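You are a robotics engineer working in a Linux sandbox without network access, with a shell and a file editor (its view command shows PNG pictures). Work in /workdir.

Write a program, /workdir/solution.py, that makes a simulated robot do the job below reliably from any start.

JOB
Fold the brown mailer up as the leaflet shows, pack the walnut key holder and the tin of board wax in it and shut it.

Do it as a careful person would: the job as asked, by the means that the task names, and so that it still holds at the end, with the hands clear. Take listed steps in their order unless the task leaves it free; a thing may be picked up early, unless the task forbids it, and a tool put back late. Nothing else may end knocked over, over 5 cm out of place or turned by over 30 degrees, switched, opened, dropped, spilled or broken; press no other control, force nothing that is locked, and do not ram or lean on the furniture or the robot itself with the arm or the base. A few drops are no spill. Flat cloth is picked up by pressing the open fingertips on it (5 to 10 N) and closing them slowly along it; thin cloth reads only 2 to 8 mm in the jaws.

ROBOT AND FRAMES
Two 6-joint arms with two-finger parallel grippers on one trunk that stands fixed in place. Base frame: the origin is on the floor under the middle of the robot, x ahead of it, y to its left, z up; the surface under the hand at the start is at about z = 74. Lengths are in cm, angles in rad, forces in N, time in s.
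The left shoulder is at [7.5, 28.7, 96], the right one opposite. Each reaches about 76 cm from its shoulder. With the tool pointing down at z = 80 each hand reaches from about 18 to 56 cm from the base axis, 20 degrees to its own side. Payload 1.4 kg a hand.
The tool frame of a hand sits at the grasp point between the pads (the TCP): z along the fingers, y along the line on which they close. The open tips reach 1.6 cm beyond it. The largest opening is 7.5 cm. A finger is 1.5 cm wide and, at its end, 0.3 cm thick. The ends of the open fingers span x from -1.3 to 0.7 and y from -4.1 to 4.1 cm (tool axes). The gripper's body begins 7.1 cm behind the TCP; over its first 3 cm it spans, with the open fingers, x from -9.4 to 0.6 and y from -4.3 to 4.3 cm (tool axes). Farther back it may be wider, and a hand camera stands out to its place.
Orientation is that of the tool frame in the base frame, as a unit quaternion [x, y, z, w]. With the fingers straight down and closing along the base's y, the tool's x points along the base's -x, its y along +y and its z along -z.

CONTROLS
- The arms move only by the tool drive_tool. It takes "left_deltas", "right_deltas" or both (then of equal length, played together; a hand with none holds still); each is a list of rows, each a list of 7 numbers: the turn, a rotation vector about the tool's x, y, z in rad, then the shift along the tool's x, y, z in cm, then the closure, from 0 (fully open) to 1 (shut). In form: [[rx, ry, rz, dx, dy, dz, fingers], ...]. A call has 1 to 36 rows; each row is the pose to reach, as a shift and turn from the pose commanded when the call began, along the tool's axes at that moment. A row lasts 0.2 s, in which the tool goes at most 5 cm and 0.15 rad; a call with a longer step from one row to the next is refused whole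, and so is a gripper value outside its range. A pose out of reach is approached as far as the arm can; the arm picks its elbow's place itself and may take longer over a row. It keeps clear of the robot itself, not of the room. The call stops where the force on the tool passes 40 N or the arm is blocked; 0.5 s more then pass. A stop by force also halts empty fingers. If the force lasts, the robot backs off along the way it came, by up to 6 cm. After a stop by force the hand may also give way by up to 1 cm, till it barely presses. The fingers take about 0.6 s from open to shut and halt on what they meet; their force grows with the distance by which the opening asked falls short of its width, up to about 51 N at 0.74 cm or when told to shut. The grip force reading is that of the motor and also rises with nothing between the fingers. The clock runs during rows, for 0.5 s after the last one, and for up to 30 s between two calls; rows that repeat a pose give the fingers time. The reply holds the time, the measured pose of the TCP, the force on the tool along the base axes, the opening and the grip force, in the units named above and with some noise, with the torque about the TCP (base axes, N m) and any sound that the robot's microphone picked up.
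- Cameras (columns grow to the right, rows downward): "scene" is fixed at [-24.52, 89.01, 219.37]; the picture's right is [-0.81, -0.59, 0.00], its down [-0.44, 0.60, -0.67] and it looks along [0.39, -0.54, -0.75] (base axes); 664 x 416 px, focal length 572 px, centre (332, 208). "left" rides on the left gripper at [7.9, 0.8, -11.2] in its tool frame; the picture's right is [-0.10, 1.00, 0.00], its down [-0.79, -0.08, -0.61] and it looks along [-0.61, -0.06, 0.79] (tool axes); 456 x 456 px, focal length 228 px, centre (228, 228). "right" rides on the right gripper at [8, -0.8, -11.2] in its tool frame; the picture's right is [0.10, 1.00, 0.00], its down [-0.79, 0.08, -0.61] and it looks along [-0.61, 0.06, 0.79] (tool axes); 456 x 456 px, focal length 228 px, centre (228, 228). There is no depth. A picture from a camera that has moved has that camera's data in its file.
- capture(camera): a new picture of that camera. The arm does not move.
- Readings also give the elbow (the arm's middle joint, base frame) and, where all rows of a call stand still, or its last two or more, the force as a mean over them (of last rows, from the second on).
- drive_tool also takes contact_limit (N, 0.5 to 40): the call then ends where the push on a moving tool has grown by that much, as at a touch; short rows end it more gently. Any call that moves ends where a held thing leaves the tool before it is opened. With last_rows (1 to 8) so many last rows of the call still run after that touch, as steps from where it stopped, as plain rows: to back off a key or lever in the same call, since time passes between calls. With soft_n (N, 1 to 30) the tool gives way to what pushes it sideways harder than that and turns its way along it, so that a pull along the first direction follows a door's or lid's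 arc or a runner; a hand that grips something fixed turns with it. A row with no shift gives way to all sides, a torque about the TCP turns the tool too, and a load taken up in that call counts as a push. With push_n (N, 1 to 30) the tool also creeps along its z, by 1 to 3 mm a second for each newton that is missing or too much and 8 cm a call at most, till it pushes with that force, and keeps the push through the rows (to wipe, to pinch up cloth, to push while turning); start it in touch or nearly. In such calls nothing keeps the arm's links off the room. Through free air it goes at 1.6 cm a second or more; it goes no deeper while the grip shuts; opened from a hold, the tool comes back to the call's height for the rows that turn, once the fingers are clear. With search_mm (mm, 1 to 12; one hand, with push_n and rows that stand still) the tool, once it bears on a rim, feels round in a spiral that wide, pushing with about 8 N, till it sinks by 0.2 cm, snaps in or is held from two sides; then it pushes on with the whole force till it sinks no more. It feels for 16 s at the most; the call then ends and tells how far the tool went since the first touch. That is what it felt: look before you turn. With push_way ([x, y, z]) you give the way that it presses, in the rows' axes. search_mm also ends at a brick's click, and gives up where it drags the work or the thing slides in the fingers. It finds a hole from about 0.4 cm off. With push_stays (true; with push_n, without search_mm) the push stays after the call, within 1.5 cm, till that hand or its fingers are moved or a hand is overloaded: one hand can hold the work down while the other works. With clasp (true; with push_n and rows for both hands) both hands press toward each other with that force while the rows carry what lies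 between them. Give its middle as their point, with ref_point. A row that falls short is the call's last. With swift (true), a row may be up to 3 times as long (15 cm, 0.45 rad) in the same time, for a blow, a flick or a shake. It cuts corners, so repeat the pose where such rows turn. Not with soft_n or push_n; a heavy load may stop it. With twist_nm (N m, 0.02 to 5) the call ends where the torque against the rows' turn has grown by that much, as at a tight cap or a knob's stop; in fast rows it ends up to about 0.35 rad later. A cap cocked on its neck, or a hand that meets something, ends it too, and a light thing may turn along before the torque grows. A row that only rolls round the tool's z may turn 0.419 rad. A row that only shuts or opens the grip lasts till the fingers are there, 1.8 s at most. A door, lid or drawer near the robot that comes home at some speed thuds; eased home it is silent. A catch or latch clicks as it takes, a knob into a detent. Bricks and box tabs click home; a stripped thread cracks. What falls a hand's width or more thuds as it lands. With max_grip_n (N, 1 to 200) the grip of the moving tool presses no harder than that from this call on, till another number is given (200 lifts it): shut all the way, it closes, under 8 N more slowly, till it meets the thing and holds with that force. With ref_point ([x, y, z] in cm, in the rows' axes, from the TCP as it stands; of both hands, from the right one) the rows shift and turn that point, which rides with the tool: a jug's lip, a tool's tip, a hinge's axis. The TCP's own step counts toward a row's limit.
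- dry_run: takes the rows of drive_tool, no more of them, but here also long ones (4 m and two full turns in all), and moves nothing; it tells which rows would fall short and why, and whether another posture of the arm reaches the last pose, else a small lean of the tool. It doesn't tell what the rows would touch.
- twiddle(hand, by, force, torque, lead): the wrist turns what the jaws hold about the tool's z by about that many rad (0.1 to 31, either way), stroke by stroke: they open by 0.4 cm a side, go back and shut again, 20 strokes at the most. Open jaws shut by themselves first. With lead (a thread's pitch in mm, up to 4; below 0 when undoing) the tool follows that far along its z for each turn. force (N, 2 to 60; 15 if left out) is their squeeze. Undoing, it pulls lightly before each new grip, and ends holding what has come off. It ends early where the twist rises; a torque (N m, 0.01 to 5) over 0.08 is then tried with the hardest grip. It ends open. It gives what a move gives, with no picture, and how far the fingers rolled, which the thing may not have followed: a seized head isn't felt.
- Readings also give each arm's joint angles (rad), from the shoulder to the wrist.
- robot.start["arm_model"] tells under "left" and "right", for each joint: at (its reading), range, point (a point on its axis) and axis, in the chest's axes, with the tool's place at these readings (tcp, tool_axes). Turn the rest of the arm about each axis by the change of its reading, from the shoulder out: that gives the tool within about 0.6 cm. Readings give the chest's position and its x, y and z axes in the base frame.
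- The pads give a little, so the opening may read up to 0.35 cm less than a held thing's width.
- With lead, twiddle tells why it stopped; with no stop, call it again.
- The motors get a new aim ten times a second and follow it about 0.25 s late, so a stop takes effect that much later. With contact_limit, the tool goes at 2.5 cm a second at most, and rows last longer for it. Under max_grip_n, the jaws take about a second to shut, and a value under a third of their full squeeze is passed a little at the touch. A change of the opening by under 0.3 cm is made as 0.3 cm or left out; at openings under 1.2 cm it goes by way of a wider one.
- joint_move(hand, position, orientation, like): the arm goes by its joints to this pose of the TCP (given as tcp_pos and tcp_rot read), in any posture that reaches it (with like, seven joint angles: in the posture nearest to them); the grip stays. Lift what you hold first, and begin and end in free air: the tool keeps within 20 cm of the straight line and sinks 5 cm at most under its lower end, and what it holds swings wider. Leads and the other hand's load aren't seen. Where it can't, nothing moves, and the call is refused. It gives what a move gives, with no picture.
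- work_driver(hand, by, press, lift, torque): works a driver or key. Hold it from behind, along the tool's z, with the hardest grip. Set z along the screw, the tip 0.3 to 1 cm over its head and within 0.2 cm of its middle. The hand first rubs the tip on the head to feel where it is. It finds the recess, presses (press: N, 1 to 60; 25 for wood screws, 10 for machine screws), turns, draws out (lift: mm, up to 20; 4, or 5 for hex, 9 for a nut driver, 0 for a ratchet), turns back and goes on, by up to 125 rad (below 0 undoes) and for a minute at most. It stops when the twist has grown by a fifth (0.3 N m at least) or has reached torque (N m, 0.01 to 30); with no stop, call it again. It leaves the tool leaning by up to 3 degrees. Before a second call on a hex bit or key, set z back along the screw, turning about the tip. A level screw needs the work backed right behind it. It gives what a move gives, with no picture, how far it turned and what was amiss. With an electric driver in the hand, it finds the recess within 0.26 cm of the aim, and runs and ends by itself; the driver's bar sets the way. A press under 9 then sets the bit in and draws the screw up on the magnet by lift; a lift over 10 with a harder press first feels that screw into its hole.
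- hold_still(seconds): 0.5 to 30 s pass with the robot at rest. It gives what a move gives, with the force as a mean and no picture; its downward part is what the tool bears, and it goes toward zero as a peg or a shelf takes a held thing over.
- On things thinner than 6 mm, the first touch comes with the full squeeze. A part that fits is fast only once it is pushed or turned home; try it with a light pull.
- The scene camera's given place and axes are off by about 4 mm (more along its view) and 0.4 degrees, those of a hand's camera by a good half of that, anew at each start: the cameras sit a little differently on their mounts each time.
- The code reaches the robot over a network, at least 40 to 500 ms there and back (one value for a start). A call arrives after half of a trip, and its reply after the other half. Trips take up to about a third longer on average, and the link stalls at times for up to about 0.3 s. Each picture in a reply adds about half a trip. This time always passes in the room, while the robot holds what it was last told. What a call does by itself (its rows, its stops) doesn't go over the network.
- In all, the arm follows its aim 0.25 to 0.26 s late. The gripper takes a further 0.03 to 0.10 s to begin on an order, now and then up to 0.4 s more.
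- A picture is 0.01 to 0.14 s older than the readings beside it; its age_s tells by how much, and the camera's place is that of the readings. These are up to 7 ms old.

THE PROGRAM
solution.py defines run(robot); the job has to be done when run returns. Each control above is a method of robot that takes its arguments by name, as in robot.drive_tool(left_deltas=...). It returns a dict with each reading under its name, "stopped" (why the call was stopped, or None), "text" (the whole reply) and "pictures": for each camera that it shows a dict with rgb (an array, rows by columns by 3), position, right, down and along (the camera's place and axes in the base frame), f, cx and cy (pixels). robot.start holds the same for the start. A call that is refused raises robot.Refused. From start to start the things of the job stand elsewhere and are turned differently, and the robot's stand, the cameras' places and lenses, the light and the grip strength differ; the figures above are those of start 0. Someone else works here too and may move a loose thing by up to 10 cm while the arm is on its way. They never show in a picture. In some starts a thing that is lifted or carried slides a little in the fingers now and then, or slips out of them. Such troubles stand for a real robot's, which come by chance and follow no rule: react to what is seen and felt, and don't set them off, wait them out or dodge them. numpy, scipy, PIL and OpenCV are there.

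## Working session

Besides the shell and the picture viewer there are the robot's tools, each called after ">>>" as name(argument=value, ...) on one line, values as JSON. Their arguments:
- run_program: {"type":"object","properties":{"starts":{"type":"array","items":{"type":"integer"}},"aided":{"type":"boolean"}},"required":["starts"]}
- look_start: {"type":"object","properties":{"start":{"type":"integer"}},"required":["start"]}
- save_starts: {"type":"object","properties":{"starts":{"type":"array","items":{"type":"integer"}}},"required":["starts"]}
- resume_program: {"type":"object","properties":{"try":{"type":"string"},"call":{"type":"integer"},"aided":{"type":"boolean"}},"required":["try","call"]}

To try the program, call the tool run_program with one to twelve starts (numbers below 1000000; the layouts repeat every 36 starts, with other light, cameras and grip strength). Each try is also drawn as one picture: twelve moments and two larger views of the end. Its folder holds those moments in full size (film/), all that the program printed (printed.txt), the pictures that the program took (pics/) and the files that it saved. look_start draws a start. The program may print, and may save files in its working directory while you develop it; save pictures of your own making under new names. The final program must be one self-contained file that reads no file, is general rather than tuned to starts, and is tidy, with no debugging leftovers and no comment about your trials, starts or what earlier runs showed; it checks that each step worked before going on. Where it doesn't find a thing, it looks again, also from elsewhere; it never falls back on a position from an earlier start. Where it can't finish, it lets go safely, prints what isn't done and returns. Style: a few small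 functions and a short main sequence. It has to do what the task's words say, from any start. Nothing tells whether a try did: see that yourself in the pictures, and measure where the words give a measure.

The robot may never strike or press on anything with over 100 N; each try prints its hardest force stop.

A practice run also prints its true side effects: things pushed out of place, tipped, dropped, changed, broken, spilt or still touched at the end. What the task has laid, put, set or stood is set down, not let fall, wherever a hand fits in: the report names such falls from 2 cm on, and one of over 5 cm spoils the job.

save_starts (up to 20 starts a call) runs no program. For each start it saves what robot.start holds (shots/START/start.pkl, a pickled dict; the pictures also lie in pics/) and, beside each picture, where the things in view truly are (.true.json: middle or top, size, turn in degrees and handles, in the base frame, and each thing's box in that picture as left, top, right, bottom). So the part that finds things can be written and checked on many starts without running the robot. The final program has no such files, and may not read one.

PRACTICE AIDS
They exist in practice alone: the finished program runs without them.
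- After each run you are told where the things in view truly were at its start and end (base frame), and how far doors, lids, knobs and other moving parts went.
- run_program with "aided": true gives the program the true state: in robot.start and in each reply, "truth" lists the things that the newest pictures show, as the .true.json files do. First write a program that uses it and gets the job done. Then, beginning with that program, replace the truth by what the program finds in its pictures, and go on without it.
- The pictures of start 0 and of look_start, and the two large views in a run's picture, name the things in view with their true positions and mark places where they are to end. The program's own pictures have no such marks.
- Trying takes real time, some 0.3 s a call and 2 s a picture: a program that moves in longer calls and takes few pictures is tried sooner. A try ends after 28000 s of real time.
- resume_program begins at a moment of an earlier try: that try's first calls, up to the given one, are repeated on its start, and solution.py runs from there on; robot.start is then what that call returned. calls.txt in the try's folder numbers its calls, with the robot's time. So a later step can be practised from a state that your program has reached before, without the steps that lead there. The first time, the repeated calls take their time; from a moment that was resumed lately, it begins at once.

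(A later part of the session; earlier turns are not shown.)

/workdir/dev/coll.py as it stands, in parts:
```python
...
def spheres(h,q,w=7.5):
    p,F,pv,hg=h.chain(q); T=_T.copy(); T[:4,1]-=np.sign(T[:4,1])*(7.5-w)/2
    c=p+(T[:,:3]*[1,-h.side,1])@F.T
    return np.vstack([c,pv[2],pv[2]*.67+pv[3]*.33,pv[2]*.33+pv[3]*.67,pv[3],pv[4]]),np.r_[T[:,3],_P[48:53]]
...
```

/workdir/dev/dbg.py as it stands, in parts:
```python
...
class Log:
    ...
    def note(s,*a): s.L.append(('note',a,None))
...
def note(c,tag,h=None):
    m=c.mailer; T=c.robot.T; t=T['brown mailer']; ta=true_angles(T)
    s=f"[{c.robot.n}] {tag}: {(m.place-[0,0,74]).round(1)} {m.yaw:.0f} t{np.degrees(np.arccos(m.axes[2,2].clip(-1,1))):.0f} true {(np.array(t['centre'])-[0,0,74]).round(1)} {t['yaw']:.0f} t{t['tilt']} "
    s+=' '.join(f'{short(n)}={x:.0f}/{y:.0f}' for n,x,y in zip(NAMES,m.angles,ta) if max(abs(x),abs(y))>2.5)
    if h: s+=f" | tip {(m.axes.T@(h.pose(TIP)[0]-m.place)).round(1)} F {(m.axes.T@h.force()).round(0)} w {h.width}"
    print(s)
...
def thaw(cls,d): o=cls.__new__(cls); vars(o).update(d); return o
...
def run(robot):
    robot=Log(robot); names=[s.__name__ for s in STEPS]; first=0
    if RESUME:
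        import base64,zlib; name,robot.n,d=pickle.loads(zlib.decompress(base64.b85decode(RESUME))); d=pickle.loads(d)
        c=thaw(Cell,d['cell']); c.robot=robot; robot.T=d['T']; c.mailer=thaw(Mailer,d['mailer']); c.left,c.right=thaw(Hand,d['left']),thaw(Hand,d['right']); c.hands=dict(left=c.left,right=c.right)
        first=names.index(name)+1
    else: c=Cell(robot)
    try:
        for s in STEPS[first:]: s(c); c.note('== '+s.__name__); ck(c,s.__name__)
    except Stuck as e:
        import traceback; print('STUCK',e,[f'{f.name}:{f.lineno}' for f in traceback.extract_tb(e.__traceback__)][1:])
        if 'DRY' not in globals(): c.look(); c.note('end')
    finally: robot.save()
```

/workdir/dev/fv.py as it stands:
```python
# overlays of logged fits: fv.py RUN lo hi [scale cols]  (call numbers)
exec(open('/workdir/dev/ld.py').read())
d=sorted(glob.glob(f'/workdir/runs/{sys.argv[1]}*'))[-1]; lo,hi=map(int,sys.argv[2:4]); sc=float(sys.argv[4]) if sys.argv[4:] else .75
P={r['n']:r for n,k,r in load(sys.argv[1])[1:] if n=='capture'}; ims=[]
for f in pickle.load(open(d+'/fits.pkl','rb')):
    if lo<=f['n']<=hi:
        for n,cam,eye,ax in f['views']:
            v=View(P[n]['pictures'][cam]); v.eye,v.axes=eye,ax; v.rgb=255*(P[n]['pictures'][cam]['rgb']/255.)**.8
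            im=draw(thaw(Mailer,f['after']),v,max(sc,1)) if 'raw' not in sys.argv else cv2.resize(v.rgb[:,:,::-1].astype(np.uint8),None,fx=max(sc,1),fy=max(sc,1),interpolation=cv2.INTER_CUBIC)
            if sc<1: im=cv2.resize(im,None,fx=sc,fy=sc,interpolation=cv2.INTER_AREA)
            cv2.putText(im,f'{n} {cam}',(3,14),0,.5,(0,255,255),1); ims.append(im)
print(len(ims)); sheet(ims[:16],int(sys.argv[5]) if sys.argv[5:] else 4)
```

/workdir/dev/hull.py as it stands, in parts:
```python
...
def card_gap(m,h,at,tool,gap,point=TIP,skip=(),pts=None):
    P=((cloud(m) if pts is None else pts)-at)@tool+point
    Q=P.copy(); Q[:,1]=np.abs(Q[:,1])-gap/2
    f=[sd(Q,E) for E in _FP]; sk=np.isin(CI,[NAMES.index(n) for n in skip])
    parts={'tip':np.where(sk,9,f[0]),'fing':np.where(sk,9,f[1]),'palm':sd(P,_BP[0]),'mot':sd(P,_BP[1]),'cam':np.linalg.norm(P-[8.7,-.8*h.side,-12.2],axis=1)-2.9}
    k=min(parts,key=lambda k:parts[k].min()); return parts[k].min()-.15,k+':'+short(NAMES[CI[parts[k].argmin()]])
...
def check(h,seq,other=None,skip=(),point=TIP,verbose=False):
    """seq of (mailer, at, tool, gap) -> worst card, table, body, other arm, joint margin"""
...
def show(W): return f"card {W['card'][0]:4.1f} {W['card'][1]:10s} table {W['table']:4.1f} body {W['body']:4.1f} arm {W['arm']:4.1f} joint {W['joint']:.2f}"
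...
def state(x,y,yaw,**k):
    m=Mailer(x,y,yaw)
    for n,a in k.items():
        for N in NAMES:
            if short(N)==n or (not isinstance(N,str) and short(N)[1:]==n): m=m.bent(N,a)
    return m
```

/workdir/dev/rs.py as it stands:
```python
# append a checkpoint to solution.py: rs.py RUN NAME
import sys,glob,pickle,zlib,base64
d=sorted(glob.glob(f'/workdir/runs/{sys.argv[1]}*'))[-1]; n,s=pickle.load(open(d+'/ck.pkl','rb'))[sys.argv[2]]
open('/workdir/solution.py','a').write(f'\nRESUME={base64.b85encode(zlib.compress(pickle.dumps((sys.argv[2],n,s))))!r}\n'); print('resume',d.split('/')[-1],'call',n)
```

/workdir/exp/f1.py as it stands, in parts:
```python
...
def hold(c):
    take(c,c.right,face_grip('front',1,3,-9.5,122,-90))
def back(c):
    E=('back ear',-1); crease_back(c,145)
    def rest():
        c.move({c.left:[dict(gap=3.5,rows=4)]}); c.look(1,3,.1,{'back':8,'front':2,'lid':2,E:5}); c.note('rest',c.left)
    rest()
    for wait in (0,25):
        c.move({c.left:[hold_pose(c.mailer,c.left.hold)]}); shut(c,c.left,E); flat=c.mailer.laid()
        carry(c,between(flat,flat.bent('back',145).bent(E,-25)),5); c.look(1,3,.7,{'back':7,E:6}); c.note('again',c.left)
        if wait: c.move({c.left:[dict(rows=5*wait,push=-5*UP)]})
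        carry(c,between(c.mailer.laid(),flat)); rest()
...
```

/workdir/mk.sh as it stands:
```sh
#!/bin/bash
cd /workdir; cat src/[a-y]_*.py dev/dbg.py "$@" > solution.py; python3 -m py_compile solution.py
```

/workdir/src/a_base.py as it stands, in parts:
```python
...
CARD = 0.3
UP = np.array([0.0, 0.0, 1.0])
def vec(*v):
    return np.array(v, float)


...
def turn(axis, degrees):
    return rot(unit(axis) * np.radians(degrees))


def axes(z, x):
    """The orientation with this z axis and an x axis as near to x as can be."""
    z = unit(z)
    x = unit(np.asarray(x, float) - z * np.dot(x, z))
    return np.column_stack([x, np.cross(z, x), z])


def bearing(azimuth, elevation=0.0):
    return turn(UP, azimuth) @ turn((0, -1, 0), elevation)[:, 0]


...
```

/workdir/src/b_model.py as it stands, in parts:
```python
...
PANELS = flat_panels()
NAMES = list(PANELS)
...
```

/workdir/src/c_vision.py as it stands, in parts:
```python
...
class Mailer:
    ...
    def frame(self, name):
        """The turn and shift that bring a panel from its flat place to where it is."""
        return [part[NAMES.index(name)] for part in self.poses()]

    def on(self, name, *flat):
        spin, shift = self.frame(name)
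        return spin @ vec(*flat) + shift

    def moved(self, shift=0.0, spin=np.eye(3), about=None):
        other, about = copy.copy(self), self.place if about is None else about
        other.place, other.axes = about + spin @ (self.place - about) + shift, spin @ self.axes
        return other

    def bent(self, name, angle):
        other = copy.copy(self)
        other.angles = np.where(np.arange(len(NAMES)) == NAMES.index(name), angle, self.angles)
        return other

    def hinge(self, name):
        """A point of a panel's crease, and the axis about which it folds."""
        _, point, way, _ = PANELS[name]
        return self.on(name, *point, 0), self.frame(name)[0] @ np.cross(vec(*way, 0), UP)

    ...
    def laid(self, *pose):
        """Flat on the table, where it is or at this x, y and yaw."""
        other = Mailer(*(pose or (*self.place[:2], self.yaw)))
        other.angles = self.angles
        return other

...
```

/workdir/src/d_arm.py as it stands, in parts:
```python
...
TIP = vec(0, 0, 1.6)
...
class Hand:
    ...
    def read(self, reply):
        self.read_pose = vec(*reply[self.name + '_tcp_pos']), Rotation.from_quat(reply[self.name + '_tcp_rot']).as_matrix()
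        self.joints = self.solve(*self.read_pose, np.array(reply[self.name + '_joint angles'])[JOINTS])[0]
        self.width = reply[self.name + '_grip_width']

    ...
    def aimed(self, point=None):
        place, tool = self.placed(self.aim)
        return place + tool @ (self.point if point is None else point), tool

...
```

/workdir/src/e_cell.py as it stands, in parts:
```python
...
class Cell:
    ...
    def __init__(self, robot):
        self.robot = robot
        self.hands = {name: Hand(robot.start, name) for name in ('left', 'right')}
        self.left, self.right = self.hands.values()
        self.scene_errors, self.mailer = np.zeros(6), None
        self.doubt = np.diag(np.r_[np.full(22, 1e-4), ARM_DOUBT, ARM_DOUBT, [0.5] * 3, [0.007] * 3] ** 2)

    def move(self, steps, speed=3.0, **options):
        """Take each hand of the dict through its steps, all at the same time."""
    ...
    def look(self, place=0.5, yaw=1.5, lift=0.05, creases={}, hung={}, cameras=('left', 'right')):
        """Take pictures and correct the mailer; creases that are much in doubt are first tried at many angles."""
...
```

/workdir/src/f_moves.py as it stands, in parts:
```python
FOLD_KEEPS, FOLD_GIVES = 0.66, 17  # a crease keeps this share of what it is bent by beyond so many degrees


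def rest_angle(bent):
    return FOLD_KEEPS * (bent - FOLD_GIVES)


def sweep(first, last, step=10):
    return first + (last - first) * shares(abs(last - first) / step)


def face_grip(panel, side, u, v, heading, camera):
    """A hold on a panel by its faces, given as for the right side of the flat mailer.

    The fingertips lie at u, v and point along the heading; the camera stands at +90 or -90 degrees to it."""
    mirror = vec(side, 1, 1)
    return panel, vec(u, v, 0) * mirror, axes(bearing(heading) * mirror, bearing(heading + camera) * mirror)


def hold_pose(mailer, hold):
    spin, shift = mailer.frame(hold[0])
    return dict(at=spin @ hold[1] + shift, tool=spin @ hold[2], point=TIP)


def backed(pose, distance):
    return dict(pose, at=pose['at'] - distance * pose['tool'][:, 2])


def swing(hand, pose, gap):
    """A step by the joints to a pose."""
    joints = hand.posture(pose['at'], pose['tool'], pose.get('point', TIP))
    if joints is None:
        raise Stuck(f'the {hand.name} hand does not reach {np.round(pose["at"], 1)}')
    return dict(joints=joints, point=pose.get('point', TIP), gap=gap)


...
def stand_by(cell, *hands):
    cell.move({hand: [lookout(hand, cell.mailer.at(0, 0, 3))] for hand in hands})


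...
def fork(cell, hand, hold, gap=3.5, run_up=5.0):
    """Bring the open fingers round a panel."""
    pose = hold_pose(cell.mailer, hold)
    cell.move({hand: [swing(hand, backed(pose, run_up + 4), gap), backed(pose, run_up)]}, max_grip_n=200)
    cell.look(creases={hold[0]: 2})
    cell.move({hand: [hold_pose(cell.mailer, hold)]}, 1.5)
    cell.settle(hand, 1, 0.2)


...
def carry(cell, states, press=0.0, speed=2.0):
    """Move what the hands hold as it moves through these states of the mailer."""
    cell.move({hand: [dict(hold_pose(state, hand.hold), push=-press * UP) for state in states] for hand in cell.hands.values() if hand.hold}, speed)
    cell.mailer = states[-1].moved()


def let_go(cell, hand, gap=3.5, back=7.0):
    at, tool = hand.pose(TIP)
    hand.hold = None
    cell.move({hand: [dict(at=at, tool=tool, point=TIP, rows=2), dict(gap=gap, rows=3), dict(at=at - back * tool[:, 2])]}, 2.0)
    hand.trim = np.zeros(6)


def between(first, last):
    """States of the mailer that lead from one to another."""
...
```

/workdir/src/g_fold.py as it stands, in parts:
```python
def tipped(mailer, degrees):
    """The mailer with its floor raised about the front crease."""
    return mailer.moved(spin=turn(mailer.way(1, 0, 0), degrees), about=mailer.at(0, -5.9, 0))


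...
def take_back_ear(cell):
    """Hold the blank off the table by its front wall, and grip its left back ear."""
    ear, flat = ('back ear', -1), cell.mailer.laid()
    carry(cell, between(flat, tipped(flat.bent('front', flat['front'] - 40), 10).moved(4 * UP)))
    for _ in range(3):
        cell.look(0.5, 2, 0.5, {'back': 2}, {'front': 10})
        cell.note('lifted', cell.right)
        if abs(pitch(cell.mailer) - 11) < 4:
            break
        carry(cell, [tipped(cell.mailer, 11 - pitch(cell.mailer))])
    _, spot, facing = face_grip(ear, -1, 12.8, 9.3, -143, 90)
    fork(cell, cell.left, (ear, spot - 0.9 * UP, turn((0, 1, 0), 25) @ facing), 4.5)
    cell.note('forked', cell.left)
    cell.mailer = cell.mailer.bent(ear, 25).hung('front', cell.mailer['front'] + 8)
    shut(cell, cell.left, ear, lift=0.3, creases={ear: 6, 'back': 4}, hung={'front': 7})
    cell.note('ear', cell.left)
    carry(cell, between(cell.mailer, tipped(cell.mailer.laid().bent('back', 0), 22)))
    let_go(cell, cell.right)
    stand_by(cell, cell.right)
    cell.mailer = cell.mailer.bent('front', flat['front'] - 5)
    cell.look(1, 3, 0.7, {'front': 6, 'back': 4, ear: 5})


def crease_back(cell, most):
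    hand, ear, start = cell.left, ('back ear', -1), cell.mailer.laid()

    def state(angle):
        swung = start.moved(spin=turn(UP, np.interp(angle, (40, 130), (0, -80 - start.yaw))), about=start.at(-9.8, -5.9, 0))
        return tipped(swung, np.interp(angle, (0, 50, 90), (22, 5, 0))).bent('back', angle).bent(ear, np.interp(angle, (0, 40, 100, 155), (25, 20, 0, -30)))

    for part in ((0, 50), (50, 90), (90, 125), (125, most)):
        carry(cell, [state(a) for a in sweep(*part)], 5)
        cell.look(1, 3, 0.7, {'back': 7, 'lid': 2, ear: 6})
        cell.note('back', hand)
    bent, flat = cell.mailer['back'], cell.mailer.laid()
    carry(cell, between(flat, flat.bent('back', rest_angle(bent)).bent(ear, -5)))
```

```bash
cd /workdir; cat > dev/s4.py <<'E'
exec(open('/workdir/dev/ld.py').read()); exec(open('/workdir/dev/hull.py').read())
E=('back ear',-1)
for hd,u,v in((-130,12.8,9.0),(-138,12.6,9.3),(-145,12.5,9.6)):
    H=face_grip(E,-1,u,v,hd,-90); print(hd)
    for x,y,yaw in((45,0,-55),(45,6,-45),(42,6,-40)):
      for t,z,e in((10,4,25),(10,4,40)):
        m=tipped(state(x,y,yaw,front=36,Lbe=e),t).moved(z*UP); p=hold_pose(m,H)
        print('  pick',x,y,yaw,t,e,show(check(HL,[(m,backed(p,d)['at'],p['tool'],4.5) for d in(7,0)],skip=[E])))
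    for yaw,t,b,e in ((-55,22,0,25),(-58,5,50,17),(-69,0,90,0),(-80,0,130,-22),(-80,0,155,-32)):
        m=tipped(state(44,-2,yaw,front=75,back=b,Lbe=e),t); p=hold_pose(m,H)
        print('  ',b,e,show(check(HL,[(m,p['at'],p['tool'],.3)],skip=[E])))
E
python3 dev/s4.py
```

```text
-130
  pick 45 0 -55 10 25 card  2.0 cam:Lw     table  6.7 body 99.0 arm 99.0 joint -1.00
  pick 45 0 -55 10 40 card  2.3 tip:back   table  8.4 body 99.0 arm 99.0 joint -1.00
  pick 45 6 -45 10 25 card  2.0 cam:Lw     table  6.7 body 99.0 arm 99.0 joint -1.00
  pick 45 6 -45 10 40 card  2.3 tip:back   table  8.4 body 99.0 arm 99.0 joint -1.00
  pick 42 6 -40 10 25 card  2.0 cam:Lw     table  6.7 body 99.0 arm 99.0 joint -1.00
  pick 42 6 -40 10 40 card  2.3 tip:back   table  8.4 body 99.0 arm 99.0 joint -1.00
   0 25 card  2.0 cam:Lw     table  8.1 body 99.0 arm 99.0 joint -1.00
   50 17 card  1.7 cam:Lw     table  3.9 body 99.0 arm 99.0 joint -1.00
   90 0 card  1.3 cam:Lw     table  2.0 body 99.0 arm 99.0 joint -1.00
   130 -22 card  1.4 cam:Lw     table  3.8 body 17.6 arm 99.0 joint 0.63
   155 -32 card  1.6 cam:Lw     table  4.7 body 11.4 arm 99.0 joint 0.65
-138
  pick 45 0 -55 10 25 card  2.0 fing:Li    table  6.8 body 99.0 arm 99.0 joint -1.00
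  pick 45 0 -55 10 40 card  2.0 tip:back   table  8.5 body 99.0 arm 99.0 joint -1.00
  pick 45 6 -45 10 25 card  2.0 fing:Li    table  6.8 body 99.0 arm 99.0 joint -1.00
  pick 45 6 -45 10 40 card  2.0 tip:back   table  8.5 body 99.0 arm 99.0 joint -1.00
  pick 42 6 -40 10 25 card  2.0 fing:Li    table  6.8 body 99.0 arm 99.0 joint -1.00
  pick 42 6 -40 10 40 card  2.0 tip:back   table  8.5 body 99.0 arm 99.0 joint -1.00
   0 25 card  2.1 tip:back   table  8.0 body 99.0 arm 99.0 joint -1.00
   50 17 card  1.6 fing:Li    table  2.7 body 99.0 arm 99.0 joint -1.00
   90 0 card  0.8 fing:Li    table  0.6 body 99.0 arm 99.0 joint -1.00
   130 -22 card  2.0 tip:Lo     table  2.7 body 18.1 arm 99.0 joint 0.69
   155 -32 card  1.9 tip:Lo     table  4.8 body 13.2 arm 99.0 joint 0.73
-145
  pick 45 0 -55 10 25 card  1.5 fing:Li    table  6.9 body 99.0 arm 99.0 joint -1.00
  pick 45 0 -55 10 40 card  2.2 tip:back   table  8.7 body 99.0 arm 99.0 joint -1.00
  pick 45 6 -45 10 25 card  1.5 fing:Li    table  6.9 body 99.0 arm 99.0 joint -1.00
  pick 45 6 -45 10 40 card  2.2 tip:back   table  8.7 body 99.0 arm 99.0 joint -1.00
  pick 42 6 -40 10 25 card  1.5 fing:Li    table  6.9 body 99.0 arm 99.0 joint -1.00
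  pick 42 6 -40 10 40 card  2.2 tip:back   table  8.7 body 99.0 arm 99.0 joint -1.00
   0 25 card  2.2 tip:back   table  7.4 body 99.0 arm 99.0 joint -1.00
   50 17 card  0.8 fing:Li    table  1.7 body 99.0 arm 99.0 joint -1.00
   90 0 card -0.3 fing:Li    table -0.5 body 99.0 arm 99.0 joint -1.00
   130 -22 card  2.1 tip:Lo     table  1.7 body 18.6 arm 99.0 joint 0.75
   155 -32 card  1.8 tip:Lo     table  4.6 body 13.6 arm 99.0 joint 0.81
```

```bash
cd /workdir; python3 - <<'E'
p='src/g_fold.py'; s=open(p).read()
s=s.replace('''    ear, flat = ('back ear', -1), cell.mailer.laid()
    carry(cell, between(flat, tipped(flat.bent('front', flat['front'] - 40), 10).moved(4 * UP)))''','''    ear, flat = ('back ear', -1), cell.mailer.laid()
    aloft = tipped(flat.laid(45, 4, -48).bent('front', flat['front'] - 40), 10).moved(4 * UP)
    carry(cell, [flat.moved(2 * UP)] + between(flat.moved(2 * UP), aloft))''')
s=s.replace("tipped(cell.mailer.laid().bent('back', 0), 22)","tipped(cell.mailer.laid().bent('back', 0).bent('front', 36), 17).moved(2 * UP)")
open(p,'w').write(s)
p='src/f_moves.py'; s=open(p).read()
s=s.replace("swing(hand, backed(pose, run_up + 4), gap), backed(pose, run_up)]","swing(hand, dict(pose, at=backed(pose, run_up + 1)['at'] + 3 * UP), gap), backed(pose, run_up)]")
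open(p,'w').write(s)
E
./mk.sh exp/f1.py;  python3 dev/rs.py 045 hold; python3 dev/dry.py 9 | head -22 | grep -v "Lw back:"
```

```text
resume 045_start9 call 69
lifted [44.9  3.9 79.2] -48 front=40
   !! l card 0.4 palm:Lw take_back_ear:829 fork:678
forked [44.9  3.9 79.2] -48 front=40
   !! l card -0.7 palm:Lw take_back_ear:832 shut:660
ear [44.8  3.8 80. ] -48 front=48 Lbe=25
   !! r table 0.5  take_back_ear:834 carry:689
   !! r table 0.2  take_back_ear:835 let_go:696
   !! r table 0.2  take_back_ear:836 stand_by:655
== take_back_ear [44.6  3.6 77.9] -48 front=75 Lbe=25
back [44.3  2.9 74.7] -52 front=75 back=50 Lbe=17
back [43.1  0.5 74.2] -66 front=75 back=90 Lbe=3
back [41.4 -1.4 74.2] -78 front=75 back=125 Lbe=-14
back [41.2 -1.7 74.2] -80 front=75 back=145 Lbe=-25
rest [41.2 -1.7 74.2] -80 front=75 back=84 Lbe=-5
again [41.2 -1.7 74.2] -80 front=75 back=145 Lbe=-25
rest [41.2 -1.7 74.2] -80 front=75 back=84 Lbe=-5
```

```bash
cd /workdir; sed -i "s/tipped(cell.mailer.laid().bent('back', 0).bent('front', 36), 17).moved(2 \* UP)/tipped(cell.mailer.laid().bent('back', 0).bent('front', 65), 22)/" src/g_fold.py; ./mk.sh exp/f1.py;  python3 dev/rs.py 045 hold; python3 dev/dry.py 9 | head -9 | grep -v "Lw back:"
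```

```text
resume 045_start9 call 69
lifted [44.9  3.9 79.2] -48 front=40
   !! l card 0.4 palm:Lw take_back_ear:829 fork:678
forked [44.9  3.9 79.2] -48 front=40
   !! l card -0.7 palm:Lw take_back_ear:832 shut:660
ear [44.8  3.8 80. ] -48 front=48 Lbe=25
STUCK the right hand does not reach [39.8 -9.7 80.5] [ 0.25  0.4   2.42 -0.15  0.7  -2.08] ['take_back_ear:835', 'let_go:696', 'move:13', 'plan:453']
dry time 11 s, 6 pictures
```

>>> resume_program(try="045_start9", call=69, aided=true)

```text
start 9: the program ran to its end; ended at 224 s after 61 calls; force stops 0; side effects: none; picture: runs/047_start9/film.png
truly, at the start (base frame, cm): brown mailer middle [44.8, 1.3, 74.1], turned -76.0 degrees; walnut key holder middle [42.8, 35.0, 74.9], turned 156.0 degrees; brown mailer inside top [45.2, 1.4, 74.3], turned -76.0 degrees; tin of board wax middle [42.3, -29.7, 74.9], turned 151.0 degrees; brown mailer left front ear middle [33.3, 10.9, 74.1], turned to -0.0 degrees (shut 90.0, open 0.0); brown mailer right front ear middle [39.1, -12.6, 74.1], turned to -0.0 degrees (shut 90.0, open 0.0); brown mailer left outer wall middle [41.7, 13.9, 74.1], turned to -0.0 degrees (shut 90.0, open 0.0); brown mailer left wall top middle [40.9, 17.3, 74.1], turned to 0.0 degrees (shut 90.0, open 0.0); brown mailer left inner wall middle [40.1, 20.6, 74.1], turned to 0.0 degrees (shut 90.0, open 0.0); brown mailer front wall middle [36.1, -0.9, 74.1], turned to 0.0 degrees (shut 90.0, open 0.0); brown mailer right outer wall middle [48.0, -11.3, 74.1], turned to -0.0 degrees (shut 90.0, open 0.0); brown mailer right wall top middle [48.8, -14.7, 74.1], turned to 0.0 degrees (shut 90.0, open 0.0); brown mailer left back ear middle [50.6, 15.2, 74.1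], turned to 0.0 degrees (shut 90.0, open 0.0); brown mailer right inner wall middle [49.6, -18.1, 74.1], turned to 0.0 degrees (shut 90.0, open 0.0); brown mailer back wall middle [53.6, 3.5, 74.1], turned to -0.0 degrees (shut 90.0, open 0.0); brown mailer right back ear middle [56.4, -8.3, 74.1], turned to 0.0 degrees (shut 90.0, open 0.0)
truly, at the end (base frame, cm): brown mailer middle [41.3, -2.6, 74.1], turned -83.0 degrees; walnut key holder middle [42.8, 35.0, 74.9], turned 156.0 degrees; brown mailer inside top [41.7, -2.5, 74.3], turned -83.0 degrees; tin of board wax middle [42.3, -29.7, 74.9], turned 151.0 degrees; brown mailer left back ear middle [46.8, 10.3, 76.9], turned to -9.3 degrees (shut 90.0, open 0.0); brown mailer left wall top middle [39.2, 13.8, 74.2], turned to 0.0 degrees (shut 90.0, open 0.0); brown mailer left outer wall middle [39.7, 10.3, 74.2], turned to 0.6 degrees (shut 90.0, open 0.0); brown mailer left lid wing middle [49.2, 9.6, 85.8], turned to -1.5 degrees (shut 90.0, open 0.0); brown mailer left inner wall middle [38.8, 17.2, 74.3], turned to -0.0 degrees (shut 90.0, open 0.0); brown mailer back wall middle [48.0, -1.7, 77.2], turned to 74.5 degrees (shut 90.0, open 0.0); brown mailer left front ear middle [32.3, 8.5, 76.7], turned to -4.9 degrees (shut 90.0, open 0.0); brown mailer lid middle [50.5, -1.4, 85.7], turned to -1.3 degrees (shut 90.0, open 0.0); brown mailer front wall middle [34.0, -3.5, 76.9], turned to 61.4 degrees (shut 90.0, open 0.0); brown mailer right lid wing middle [51.9, -12.3, 85.8], turned to 0.1 degrees (shut 90.0, open 0.0); brown mailer tuck flap middle [52.9, -1.1, 93.9], turned to 0.3 degrees (shut 90.0, open 0.0); brown mailer right front ear middle [35.5, -15.5, 76.7], turned to -3.7 degrees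 (shut 90.0, open 0.0)
truly, parts that move: brown mailer left front ear turns from 90 (shut) to 0 (open) degrees: -0 at the start, -5.7 to -0 on the way, -4.9 at the end; brown mailer right front ear turns from 90 (shut) to 0 (open) degrees: -0 at the start, -5.7 to -0 on the way, -3.7 at the end; brown mailer left outer wall turns from 90 (shut) to 0 (open) degrees: -0 at the start, -0 to 2 on the way, 0.6 at the end; brown mailer left wall top turns from 90 (shut) to 0 (open) degrees: 0 at the start, 0 to 0 on the way, 0 at the end; brown mailer left inner wall turns from 90 (shut) to 0 (open) degrees: 0 at the start, 0 to 0 on the way, -0 at the end; brown mailer front wall turns from 90 (shut) to 0 (open) degrees: 0 at the start, 0 to 78.8 on the way, 61.4 at the end; brown mailer right outer wall turns from 90 (shut) to 0 (open) degrees: -0 at the start, -0 to 0.6 on the way, 0.6 at the end; brown mailer right wall top turns from 90 (shut) to 0 (open) degrees: 0 at the start, 0 to 0 on the way, 0 at the end
 [44.8  3.5  3.7] -49 t4 front=31/36 Rfe=-0/-6 Lfe=0/-6 | tip [ 3.2 -9.   1.9] F [ 0. -2.  3.] w 0.24
[75] lifted: [44.2  3.8  3.6] -49 t12 true [44.5  3.4  3.6] -49 t12 front=30/34 Rfe=-0/-6 Lfe=-0/-6 | tip [ 3.2 -9.   1.9] F [ 1. -2.  4.] w 0.24
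[80] forked: [44.2  3.8  3.5] -49 t12 true [44.5  3.4  3.2] -49 t9 front=30/31 Rfe=-0/-6 Lfe=-0/-6 | tip [-12.9   9.   -1.1] F [ 1. -0. -0.] w 4.45
[83] ear: [44.2  3.7  2.7] -49 t3 true [44.5  3.4  2.6] -49 t3 front=21/26 back=3/6 lid=0/4 Rfe=-0/-6 Lfe=-0/-6 Lbe=23/22 Lw=0/12 | tip [-12.7   9.1   1.6] F [ 0. -0. -2.] w 0.2
[88] == take_back_ear: [43.7  3.1  2.3] -49 t20 true [44.   3.1  2.2] -48 t19 front=63/62 back=4/3 lid=0/4 Rfe=-0/-6 Lfe=-0/-6 Lbe=23/22 Lw=0/11
[91] back: [42.7  2.7  0.3] -52 t1 true [43.2  2.7  0.1] -52 t0 front=62/62 back=52/52 lid=1/3 Rfe=-0/-4 Lfe=-0/-6 Lbe=16/18 Lw=0/9 | tip [-12.9   7.1   3.2] F [ 6. -1. -9.] w 0.2
[94] back: [41.5 -0.4  0.7] -68 t2 true [41.8 -0.4  0.5] -67 t2 front=63/62 back=87/88 Rfe=-0/-4 Lfe=-0/-6 Lbe=4/4 | tip [-13.2   5.7   3. ] F [  6.   2. -13.] w 0.2
[97] back: [40.2 -2.   0.3] -82 t1 true [40.4 -1.9  0.1] -82 t0 front=62/62 back=124/124 Rfe=-0/-4 Lfe=-0/-6 Lbe=-11/-10 Lw=0/-4 | tip [-13.2   4.3   3.2] F [  6.   5. -13.] w 0.2
[100] back: [40.1 -2.4  0.4] -82 t1 true [40.3 -2.4  0.1] -82 t0 front=63/62 back=141/142 Rfe=-0/-4 Rbe=-0/-12 Lfe=-0/-6 Lbe=-22/-21 Lw=0/-11 | tip [-12.9   3.8   3.1] F [  6.   7. -13.] w 0.2
[104] rest: [40.  -2.1  0.2] -85 t0 true [40.2 -2.4  0.1] -85 t0 front=63/61 back=74/75 Rfe=-0/-4 Rbe=-0/-12 Lfe=-0/-5 Lbe=-4/-3 | tip [-13.3   6.3   3.1] F [ 0. -1. -0.] w 3.5
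[111] again: [39.5 -2.7  0.4] -87 t1 true [39.8 -2.6  0.1] -87 t0 front=62/61 back=142/142 Rfe=-0/-4 Rbe=-0/-12 Lfe=-0/-5 Lbe=-22/-21 Lw=0/-10 | tip [-13.1   4.    3.1] F [  6.   7. -14.] w 0.2
[115] rest: [40.8 -2.5  0.2] -82 t0 true [41.1 -2.7  0.1] -82 t0 front=61/61 back=74/75 Rfe=-0/-4 Rbe=-0/-12 Lfe=-0/-5 Lbe=-8/-8 | tip [-13.3   7.2   3. ] F [ 0. -0. -0.] w 3.5
[122] again: [40.2 -2.7  0.3] -85 t0 true [40.4 -2.7  0.1] -85 t0 front=61/61 back=140/141 lid=-0/-3 Rfe=-0/-4 Rbe=-0/-10 Lfe=-0/-5 Lbe=-21/-22 Lw=0/-9 | tip [-13.1   4.2   3. ] F [  8.   9. -16.] w 0.2
[130] rest: [41.1 -2.3  0.2] -83 t0 true [41.3 -2.6  0.1] -83 t0 front=61/61 back=74/74 Rfe=-0/-4 Rbe=-0/-10 Lfe=-0/-5 Lbe=-10/-9 | tip [-13.4   7.3   2.6] F [ 0. -0.  0.] w 3.5
[130] == back: [41.1 -2.3  0.2] -83 t0 true [41.3 -2.6  0.1] -83 t0 front=61/61 back=74/74 Rfe=-0/-4 Rbe=-0/-10 Lfe=-0/-5 Lbe=-10/-9
```

```bash
cd /workdir; python3 dev/fv.py 047 97 104 .75 3; cat > dev/s4.py <<'E'
exec(open('/workdir/dev/ld.py').read()); exec(open('/workdir/dev/hull.py').read())
E=('back ear',-1)
H=face_grip(E,-1,12.9,9.1,-143,90)
for x,y,yaw in((42,-2,-80),(42,-2,-90),(45,2,-90),(45,2,-100)):
    for b,e in ((90,0),(145,-25),(165,-30),(165,-42)):
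        m=state(x,y,yaw,front=62,back=b,Lbe=e); p=hold_pose(m,H)
        print(x,y,yaw,b,e,show(check(HL,[(m,p['at'],p['tool'],.3)],skip=[E,('wing',-1)])))
E
python3 dev/s4.py
```

```text
6
42 -2 -80 90 0 card  0.5 palm:Lw    table  1.8 body 21.3 arm 99.0 joint 0.68
42 -2 -80 145 -25 card  0.9 palm:Lw    table  4.7 body  9.2 arm 99.0 joint 0.37
42 -2 -80 165 -30 card -1.1 fing:Lfe   table  3.0 body  2.8 arm 99.0 joint 0.21
42 -2 -80 165 -42 card -0.6 fing:Lfe   table  4.2 body  6.1 arm 99.0 joint 0.07
42 -2 -90 90 0 card  0.5 palm:Lw    table  1.8 body 23.1 arm 99.0 joint 0.63
42 -2 -90 145 -25 card  0.9 palm:Lw    table  4.7 body 13.4 arm 99.0 joint 0.14
42 -2 -90 165 -30 card -1.1 fing:Lfe   table  3.0 body  6.5 arm 99.0 joint 0.02
42 -2 -90 165 -42 card -0.6 fing:Lfe   table  4.2 body 99.0 arm 99.0 joint -1.00
45 2 -90 90 0 card  0.5 palm:Lw    table  1.8 body 21.9 arm 99.0 joint 0.61
45 2 -90 145 -25 card  0.9 palm:Lw    table  4.7 body 99.0 arm 99.0 joint -1.00
45 2 -90 165 -30 card -1.1 fing:Lfe   table  3.0 body 99.0 arm 99.0 joint -1.00
45 2 -90 165 -42 card -0.6 fing:Lfe   table  4.2 body 99.0 arm 99.0 joint -1.00
45 2 -100 90 0 card  0.5 palm:Lw    table  1.8 body 18.9 arm 99.0 joint 0.35
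45 2 -100 145 -25 card  0.9 palm:Lw    table  4.7 body 99.0 arm 99.0 joint -1.00
45 2 -100 165 -30 card -1.1 fing:Lfe   table  3.0 body 99.0 arm 99.0 joint -1.00
45 2 -100 165 -42 card -0.6 fing:Lfe   table  4.2 body 99.0 arm 99.0 joint -1.00
```

View /workdir/view/a.png

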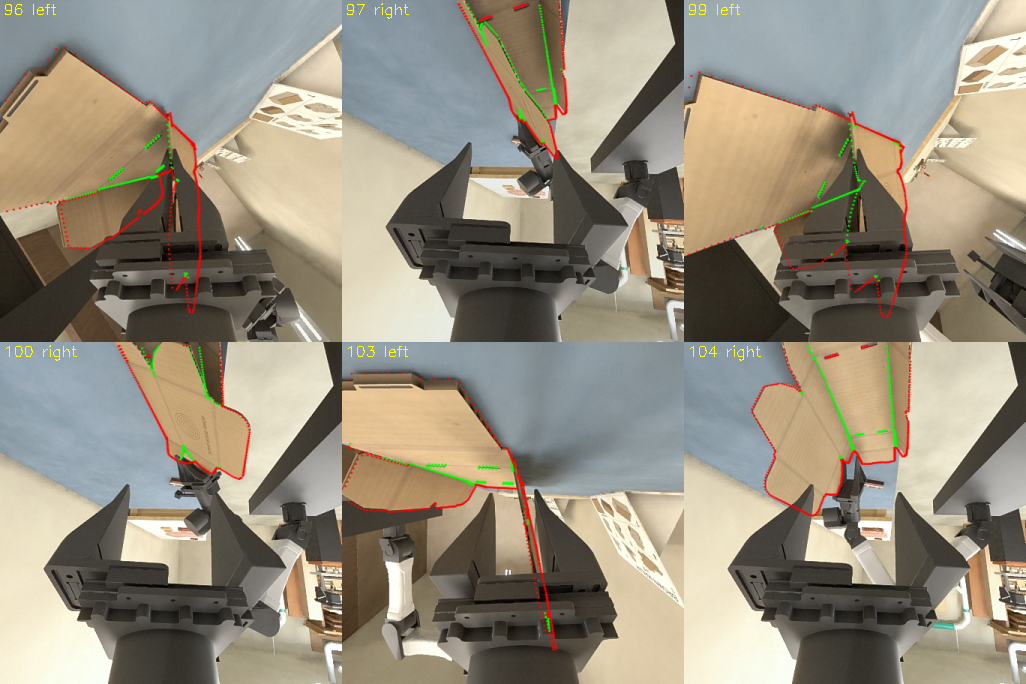

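```bash
cd /workdir; python3 - <<'E'
p='src/f_moves.py'; s=open(p).read()
s=s.replace('''FOLD_KEEPS, FOLD_GIVES = 0.66, 17  # a crease keeps this share of what it is bent by beyond so many degrees


def rest_angle(bent):
    return FOLD_KEEPS * (bent - FOLD_GIVES)
''','''FOLD_GIVES = 17  # degrees that a crease bends without keeping any of it
FOLD_SPRING = 0.0175  # N cm per degree, for each cm of a crease


def rest_angle(cell, bent):
    return cell.keeps * (bent - FOLD_GIVES)


def bend_for(cell, rest):
    return FOLD_GIVES + rest / cell.keeps
''')
s+='''

def slanted(mailer, side, azimuth, lean, roll=0):
    """A tool that leans from the vertical toward the azimuth (as for the right side), its camera on that side too."""
    mirror = vec(side, 1, 1)
    return mailer.axes @ axes(-bearing(azimuth, 90 - lean) * mirror, bearing(azimuth, -lean) * mirror) @ turn(UP, side * roll)


def behind_panel(cell, state, panel, spot, tool, length, rest):
    """The step that sets the shut fingertips on a panel's outer face and bears its crease's spring."""
    normal, (point, axis) = state.frame(panel)[0][:, 2], state.hinge(panel)
    touch = state.on(panel, *spot, 0)
    force = length * FOLD_SPRING * max(state[panel] - max(rest, rest_angle(cell, state[panel])), 0) / np.linalg.norm(np.cross(axis, touch - point))
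    return dict(at=touch - normal * (CARD / 2 + np.abs(normal @ tool) @ (0.6, 0.3, 0)), tool=tool, point=TIP, push=force * normal)


def push_over(cell, hand, panel, spot, length, tool_at, goal, limit=163):
    """Bend a crease with the shut fingertips, so far that it comes to rest near the goal."""
    for attempt in range(3):
        start = cell.mailer
        rest, most = start[panel], min(bend_for(cell, goal), limit)

        def step(angle):
            return behind_panel(cell, cell.mailer.bent(panel, angle), panel, spot, tool_at(cell.mailer, angle), length, rest)

        if attempt == 0:
            cell.move({hand: [swing(hand, backed(step(rest - 18), 7), 0), step(rest - 18)]})
        cell.move({hand: [step(a) for a in sweep(rest - 18, most)]}, 1.5)
        cell.mailer = start.bent(panel, most - 5)
        cell.look(0.3, 1.5, creases={panel: 8, PANELS[panel][0]: 3})
        bent = cell.mailer[panel]
        cell.note('pushed', hand)
        if bent < most - 4:
            cell.move({hand: [step(min(2 * most - bent, most + 15))]}, 1.5)
            cell.look(0.3, 1.5, creases={panel: 7, PANELS[panel][0]: 2})
            bent = cell.mailer[panel]
            cell.note('more', hand)
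        cell.move({hand: [step(a) for a in sweep(bent, rest_angle(cell, bent) - 18, 15)]})
        cell.mailer = cell.mailer.bent(panel, rest_angle(cell, bent))
        cell.look(0.3, 1.5, creases={panel: 8, PANELS[panel][0]: 3})
        cell.note('rest')
        if cell.mailer[panel] > goal - 6 or bent > limit - 4:
            break
        cell.keeps = np.clip(cell.mailer[panel] / (bent - FOLD_GIVES), 0.5, 0.8)
    cell.move({hand: [backed(dict(zip(('at', 'tool'), hand.aimed())), 7)]})
'''
open(p,'w').write(s)
p='src/e_cell.py'; s=open(p).read()
s=s.replace("self.scene_errors, self.mailer = np.zeros(6), None","self.scene_errors, self.mailer = np.zeros(6), None\n        self.keeps = 0.68  # the share of a hard bend that the creases keep")
open(p,'w').write(s)
p='src/g_fold.py'; s=open(p).read()
s=s.replace("rest_angle(bent)","rest_angle(cell, bent)").replace("(0, -80 - start.yaw)","(0, -74 - start.yaw)")
s=s.replace("((0, 50), (50, 90), (90, 125), (125, most))","((0, 70), (70, most))").replace("(0, 40, 100, 155), (25, 20, 0, -30)","(0, 40, 100, 160), (25, 20, 0, -33)")
s=s.replace("    let_go(cell, cell.right)\n    stand_by(cell, cell.right)\n    cell.mailer = cell.mailer.bent('front', flat['front'] - 5)","    let_go(cell, cell.right, back=4.5)\n    stand_by(cell, cell.right)\n    cell.mailer = cell.mailer.bent('front', flat['front'] - 15)")
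s=s.replace("flat.bent('back', rest_angle(cell, bent)).bent(ear, -5)))","flat.laid(43, 0, -88).bent('back', 90).bent(ear, -3)), 5)\n    cell.look(1, 3, 0.2, {'back': 4, 'lid': 3, ear: 5, ('back ear', 1): 8, ('wing', -1): 5})")
s+='''

def stand_front(cell):
    push_over(cell, cell.right, 'front', (3.5, -10.9), 19, lambda mailer, angle: slanted(mailer, 1, -75, np.interp(angle, (60, 160), (45, 20))), 87)


def turn_ears_in(cell, hand):
    for name, v, azimuths in (('back ear', 8.9, (12, 0, -40)), ('front ear', -8.9, (-20, -10, 0))):
        push_over(cell, hand, (name, hand.side), (14.2 * hand.side, v), 5.75,
                  lambda mailer, angle: slanted(mailer, hand.side, np.interp(angle, (0, 50, 140), azimuths), np.interp(angle, (30, 120), (52, 45))), 82)
'''
open(p,'w').write(s)
p='dev/dbg.py'; s=open(p).read()
s=s.replace("c=thaw(Cell,d['cell']);","c=thaw(Cell,{'keeps':.62,**d['cell']});")
open(p,'w').write(s)
E
python3 - <<'E'
s=open('/workdir/exp/f1.py').read()
s=s[:s.index('def back(c)')]+'''def back(c): crease_back(c,160)
def ears_r(c): turn_ears_in(c,c.right)
STEPS=[begin,slide,pinch,scoop,front,hold,take_back_ear,back,stand_front,ears_r]
'''
open('/workdir/exp/f1.py','w').write(s)
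E
./mk.sh exp/f1.py;  python3 dev/rs.py 047 take_back_ear; python3 dev/dry.py 9 | cut -c1-150
```

```text
resume 047_start9 call 88
back [43.   1.5 74.4] -57 front=63 back=70 Lbe=10
   !! l table 0.2  back:997 crease_back:900 carry:695
back [41.1 -1.3 74.2] -74 front=63 back=160 Lbe=-33
   !! l table 0.2  back:997 crease_back:904 carry:695
== back [43.   0.  74.2] -88 front=63 back=90 Lbe=-3
   !! r body -4.2  stand_front:909 push_over:746
   !! r body 0.1 , r card -0.2 fing:lid stand_front:909 push_over:747
pushed [43.   0.  74.2] -88 front=152 back=90 Lbe=-3
   !! r card -0.4 fing:lid stand_front:909 push_over:753
more [43.   0.  74.2] -88 front=152 back=90 Lbe=-3
rest [43.   0.  74.2] -88 front=84 back=90 Lbe=-3
   !! r body -2.4  stand_front:909 push_over:764
== stand_front [43.   0.  74.2] -88 front=84 back=90 Lbe=-3
STUCK the right hand does not reach [ 52.6 -18.9  81.5] ['ears_r:998', 'turn_ears_in:914', 'push_over:746', 'swing:649']
dry time 28 s, 12 pictures
```

```bash
cd /workdir; cat > dev/opt.py <<'E'
# best smooth tool schedule for a push; needs ld.py, hull.py
import itertools
class K: keeps=.62
def margins(h,m,st,other,skip,pts,gap=0,back=0):
    at=st['at']-back*st['tool'][:,2]; W=check(h,[(m,at,st['tool'],gap)],other,skip,point=vec(*st.get('point',TIP)))
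    return min(W['card'][0],W['table']-1,W['body']-1.5,W['arm']-1.5,W['joint']*6,1.6),W
def schedule(h,m,panel,spot,angles,other,grid,rest,show_n=1,cost=.012):
    S=[]
    for i,a in enumerate(angles):
        s=m.bent(panel,a); row=[]
        for g in grid:
            st=behind_panel(K,s,panel,spot,slanted(m,h.side,*g),5,0); s2=m.bent(panel,max(a,rest))
            own=card_gap(s2,h,st['at'],st['tool'],0,skip=[n for n in NAMES if n!=panel])[0]
            if own<-.35: row.append((-9,None)); continue
            sc,W=margins(h,s2,st,other,[panel],None)
            if i==0 and sc>0: sc=min(sc,margins(h,s2,st,other,[panel],None,back=5)[0])
            row.append((sc,W))
        S.append(row)
    G=np.array(grid,float); D=np.linalg.norm(G[:,None]-G,axis=2)*cost
    V=np.array([2*min(r[0],1.6)-2*max(0,.6-r[0]) for r in S[0]]); P=[]
    for row in S[1:]:
        T=V[:,None]-D; P.append(T.argmax(0)); V=T.max(0)+np.array([2*r[0]-2*max(0,.6-r[0]) for r in row])
    j=[V.argmax()]
    for p in P[::-1]: j.insert(0,p[j[0]])
    for a,row,k in zip(angles,S,j): print('  ',a,grid[k],show(row[k][1]) if row[k][1] else None)
def held(h,m,hold):
    p=hold_pose(m,hold); W=check(h,[(m,p['at'],p['tool'],.3)],skip=[hold[0],('wing',-1)]); print('holder',show(W)); return coll.spheres(h,W['q'],.3)
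E
cat > dev/s5.py <<'E'
for f in('ld','hull','opt'): exec(open(f'/workdir/dev/{f}.py').read())
x,y,yaw=map(float,sys.argv[1:4])
m=state(x,y,yaw,front=62,back=90); S=held(HL,m,face_grip(('back ear',-1),-1,12.9,9.1,-143,90))
print('front'); schedule(HR,m,'front',(3.5,-10.9),(44,90,125,160),S,list(itertools.product((-90,-70,-50,-30),(20,35,50),(-60,-30,0,30,60))),62)
m=m.bent('front',86); G=list(itertools.product((-45,-30,-15,0,15,30),(25,35,45,55),(-25,0,25)))
print('back ear'); schedule(HR,m,('back ear',1),(14.2,8.9),(-30,20,60,100,148),S,G,-12)
print('front ear'); schedule(HR,m.bent(('back ear',1),80),('front ear',1),(14.2,-8.9),(-25,20,60,100,148),S,G,-8)
E
(python3 dev/s5.py 43 2 -90 > /tmp/o1 &  python3 dev/s5.py 43 2 -103 > /tmp/o2; wait); cat /tmp/o1 /tmp/o2
```

```text
holder card  0.5 palm:Lw    table  1.8 body 22.7 arm 99.0 joint 0.61
front
   44 (-50, 20, -60) card  3.4 tip:floor  table  6.8 body  6.8 arm 11.8 joint 1.01
   90 (-50, 20, -60) card  4.0 tip:floor  table  8.6 body 10.2 arm  9.5 joint 1.13
   125 (-50, 20, -60) card  3.0 tip:floor  table  8.0 body 13.2 arm  8.2 joint 1.11
   160 (-50, 20, -60) card  1.3 tip:floor  table  5.6 body 15.3 arm  8.2 joint 1.08
back ear
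   -30 (0, 45, 25) card  1.0 palm:Rw    table  4.2 body 20.6 arm 23.0 joint 0.76
   20 (0, 55, -25) card  1.4 tip:Ro     table  2.0 body 22.0 arm 25.9 joint 0.28
   60 (-30, 45, -25) card  1.5 tip:Ro     table  4.7 body 16.4 arm 22.7 joint 0.83
   100 (-30, 45, -25) card  1.5 palm:Rfe   table  4.7 body 15.4 arm 19.7 joint 0.83
   148 (-30, 45, -25) card  1.4 palm:Rw    table  4.7 body 16.9 arm 16.1 joint 0.97
front ear
   -25 (-30, 45, 0) card  2.5 tip:Ro     table  3.7 body  9.7 arm 26.0 joint 0.43
   20 (-30, 45, 0) card  1.7 tip:Ro     table  3.9 body 12.3 arm 25.1 joint 0.56
   60 (-30, 45, 0) card  1.9 tip:Ro     table  4.1 body 14.5 arm 22.4 joint 0.70
   100 (-30, 45, 0) card  1.5 tip:Rbe    table  4.2 body 15.2 arm 19.2 joint 0.79
   148 (0, 45, 0) card  1.6 fing:front table  4.1 body 16.4 arm 16.5 joint 0.84
holder card  0.5 palm:Lw    table  1.8 body 19.1 arm 99.0 joint 0.29
front
   44 (-50, 20, -60) card  3.4 tip:floor  table  6.8 body  7.2 arm 11.8 joint 1.16
   90 (-50, 20, -60) card  4.0 tip:floor  table  8.6 body 10.5 arm  9.5 joint 1.11
   125 (-50, 20, -60) card  3.0 tip:floor  table  8.0 body 13.4 arm  8.2 joint 1.11
   160 (-50, 20, -60) card  1.3 tip:floor  table  5.6 body 15.5 arm  8.2 joint 1.16
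back ear
   -30 (15, 45, 25) card  1.4 palm:Rw    table  4.2 body 21.9 arm 23.4 joint 0.76
   20 (0, 55, -25) card  1.4 tip:Ro     table  2.0 body 17.7 arm 25.9 joint 0.66
   60 (-30, 45, -25) card  1.5 tip:Ro     table  4.7 body 12.3 arm 22.7 joint 0.64
   100 (-30, 45, -25) card  1.5 palm:Rfe   table  4.7 body 12.2 arm 19.7 joint 0.70
   148 (-30, 45, -25) card  1.4 palm:Rw    table  4.7 body 14.1 arm 16.1 joint 0.87
front ear
   -25 (-15, 45, 0) card  2.4 tip:Ro     table  3.7 body  7.3 arm 25.9 joint 0.37
   20 (-15, 45, 0) card  1.7 tip:Ro     table  3.9 body 10.5 arm 26.1 joint 0.47
   60 (-15, 45, 0) card  1.9 tip:Ro     table  4.1 body 12.7 arm 23.8 joint 0.61
   100 (-15, 45, 0) card  1.4 tip:Rbe    table  4.2 body 13.9 arm 20.6 joint 0.73
   148 (0, 45, 0) card  1.6 fing:front table  4.1 body 15.0 arm 16.5 joint 0.87
```

```bash
cd /workdir; python3 - <<'E'
p='src/g_fold.py'; s=open(p).read()
s=s[:s.index('def stand_front')]+'''def stand_front(cell):
    push_over(cell, cell.right, 'front', (3.5, -10.9), 19, {0: (-50, 24, -60)}, 87)


def turn_ears_in(cell, hand):
    side = hand.side
    push_over(cell, hand, ('back ear', side), (14.2 * side, 8.9), 5.75, {-20: (5, 47, 20), 20: (-3, 52, -15), 60: (-30, 45, -25)}, 82)
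    push_over(cell, hand, ('front ear', side), (14.2 * side, -8.9), 5.75, {90: (-22, 45, 0), 148: (0, 45, 0)}, 82)
'''
s=s.replace("flat.laid(43, 0, -88)","flat.laid(43, 2, -92)").replace("(0, 50, 90), (22, 5, 0))","(0, 50, 90, 130), (22, 8, 5, 0))")
open(p,'w').write(s)
p='src/f_moves.py'; s=open(p).read()
s=s.replace("length, tool_at, goal","length, slants, goal").replace("""            return behind_panel(cell, cell.mailer.bent(panel, angle), panel, spot, tool_at(cell.mailer, angle), length, rest)""","""            tool = slanted(cell.mailer, hand.side, *[np.interp(angle, list(slants), part) for part in zip(*slants.values())])
            return behind_panel(cell, cell.mailer.bent(panel, angle), panel, spot, tool, length, rest)""").replace("backed(step(rest - 18), 7)","backed(step(rest - 18), 5)")
open(p,'w').write(s)
E
./mk.sh exp/f1.py;  python3 dev/rs.py 047 take_back_ear; python3 dev/dry.py 9 | cut -c1-150 | grep -v "^more\|^pushed"
```

```text
resume 047_start9 call 88
back [43.   1.5 74.8] -57 front=63 back=70 Lbe=10
back [41.1 -1.3 74.2] -74 front=63 back=160 Lbe=-33
   !! l table 0.2  back:998 crease_back:905 carry:695
== back [43.   2.  74.2] -92 front=63 back=90 Lbe=-3
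rest [43.   2.  74.2] -92 front=84 back=90 Lbe=-3
== stand_front [43.   2.  74.2] -92 front=84 back=90 Lbe=-3
   !! r card -1.1 fing:Rw ears_r:999 turn_ears_in:915 push_over:747
   !! r card -1.1 fing:Rw ears_r:999 turn_ears_in:915 push_over:748
rest [43.   2.  74.2] -92 front=84 back=90 Rbe=79 Lbe=-3
   !! r card -0.5 tip:Rfe ears_r:999 turn_ears_in:916 push_over:754
rest [43.   2.  74.2] -92 front=84 back=90 Rfe=79 Rbe=79 Lbe=-3
== ears_r [43.   2.  74.2] -92 front=84 back=90 Rfe=79 Rbe=79 Lbe=-3
dry time 52 s, 24 pictures
```

```bash
cd /workdir; sed -i 's/rest - 18/rest - 26/g' src/f_moves.py; ./mk.sh exp/f1.py;  python3 dev/rs.py 047 take_back_ear; python3 dev/dry.py 9 | cut -c1-150 | grep "!!"
```

```text
resume 047_start9 call 88
   !! l table 0.2  back:998 crease_back:905 carry:695
   !! r card -1.5 palm:tuck ears_r:999 turn_ears_in:915 push_over:747
   !! r card -1.0 fing:Rw ears_r:999 turn_ears_in:915 push_over:748
   !! r card -0.4 tip:Rfe ears_r:999 turn_ears_in:916 push_over:748
   !! r card -0.5 tip:Rfe ears_r:999 turn_ears_in:916 push_over:754
```

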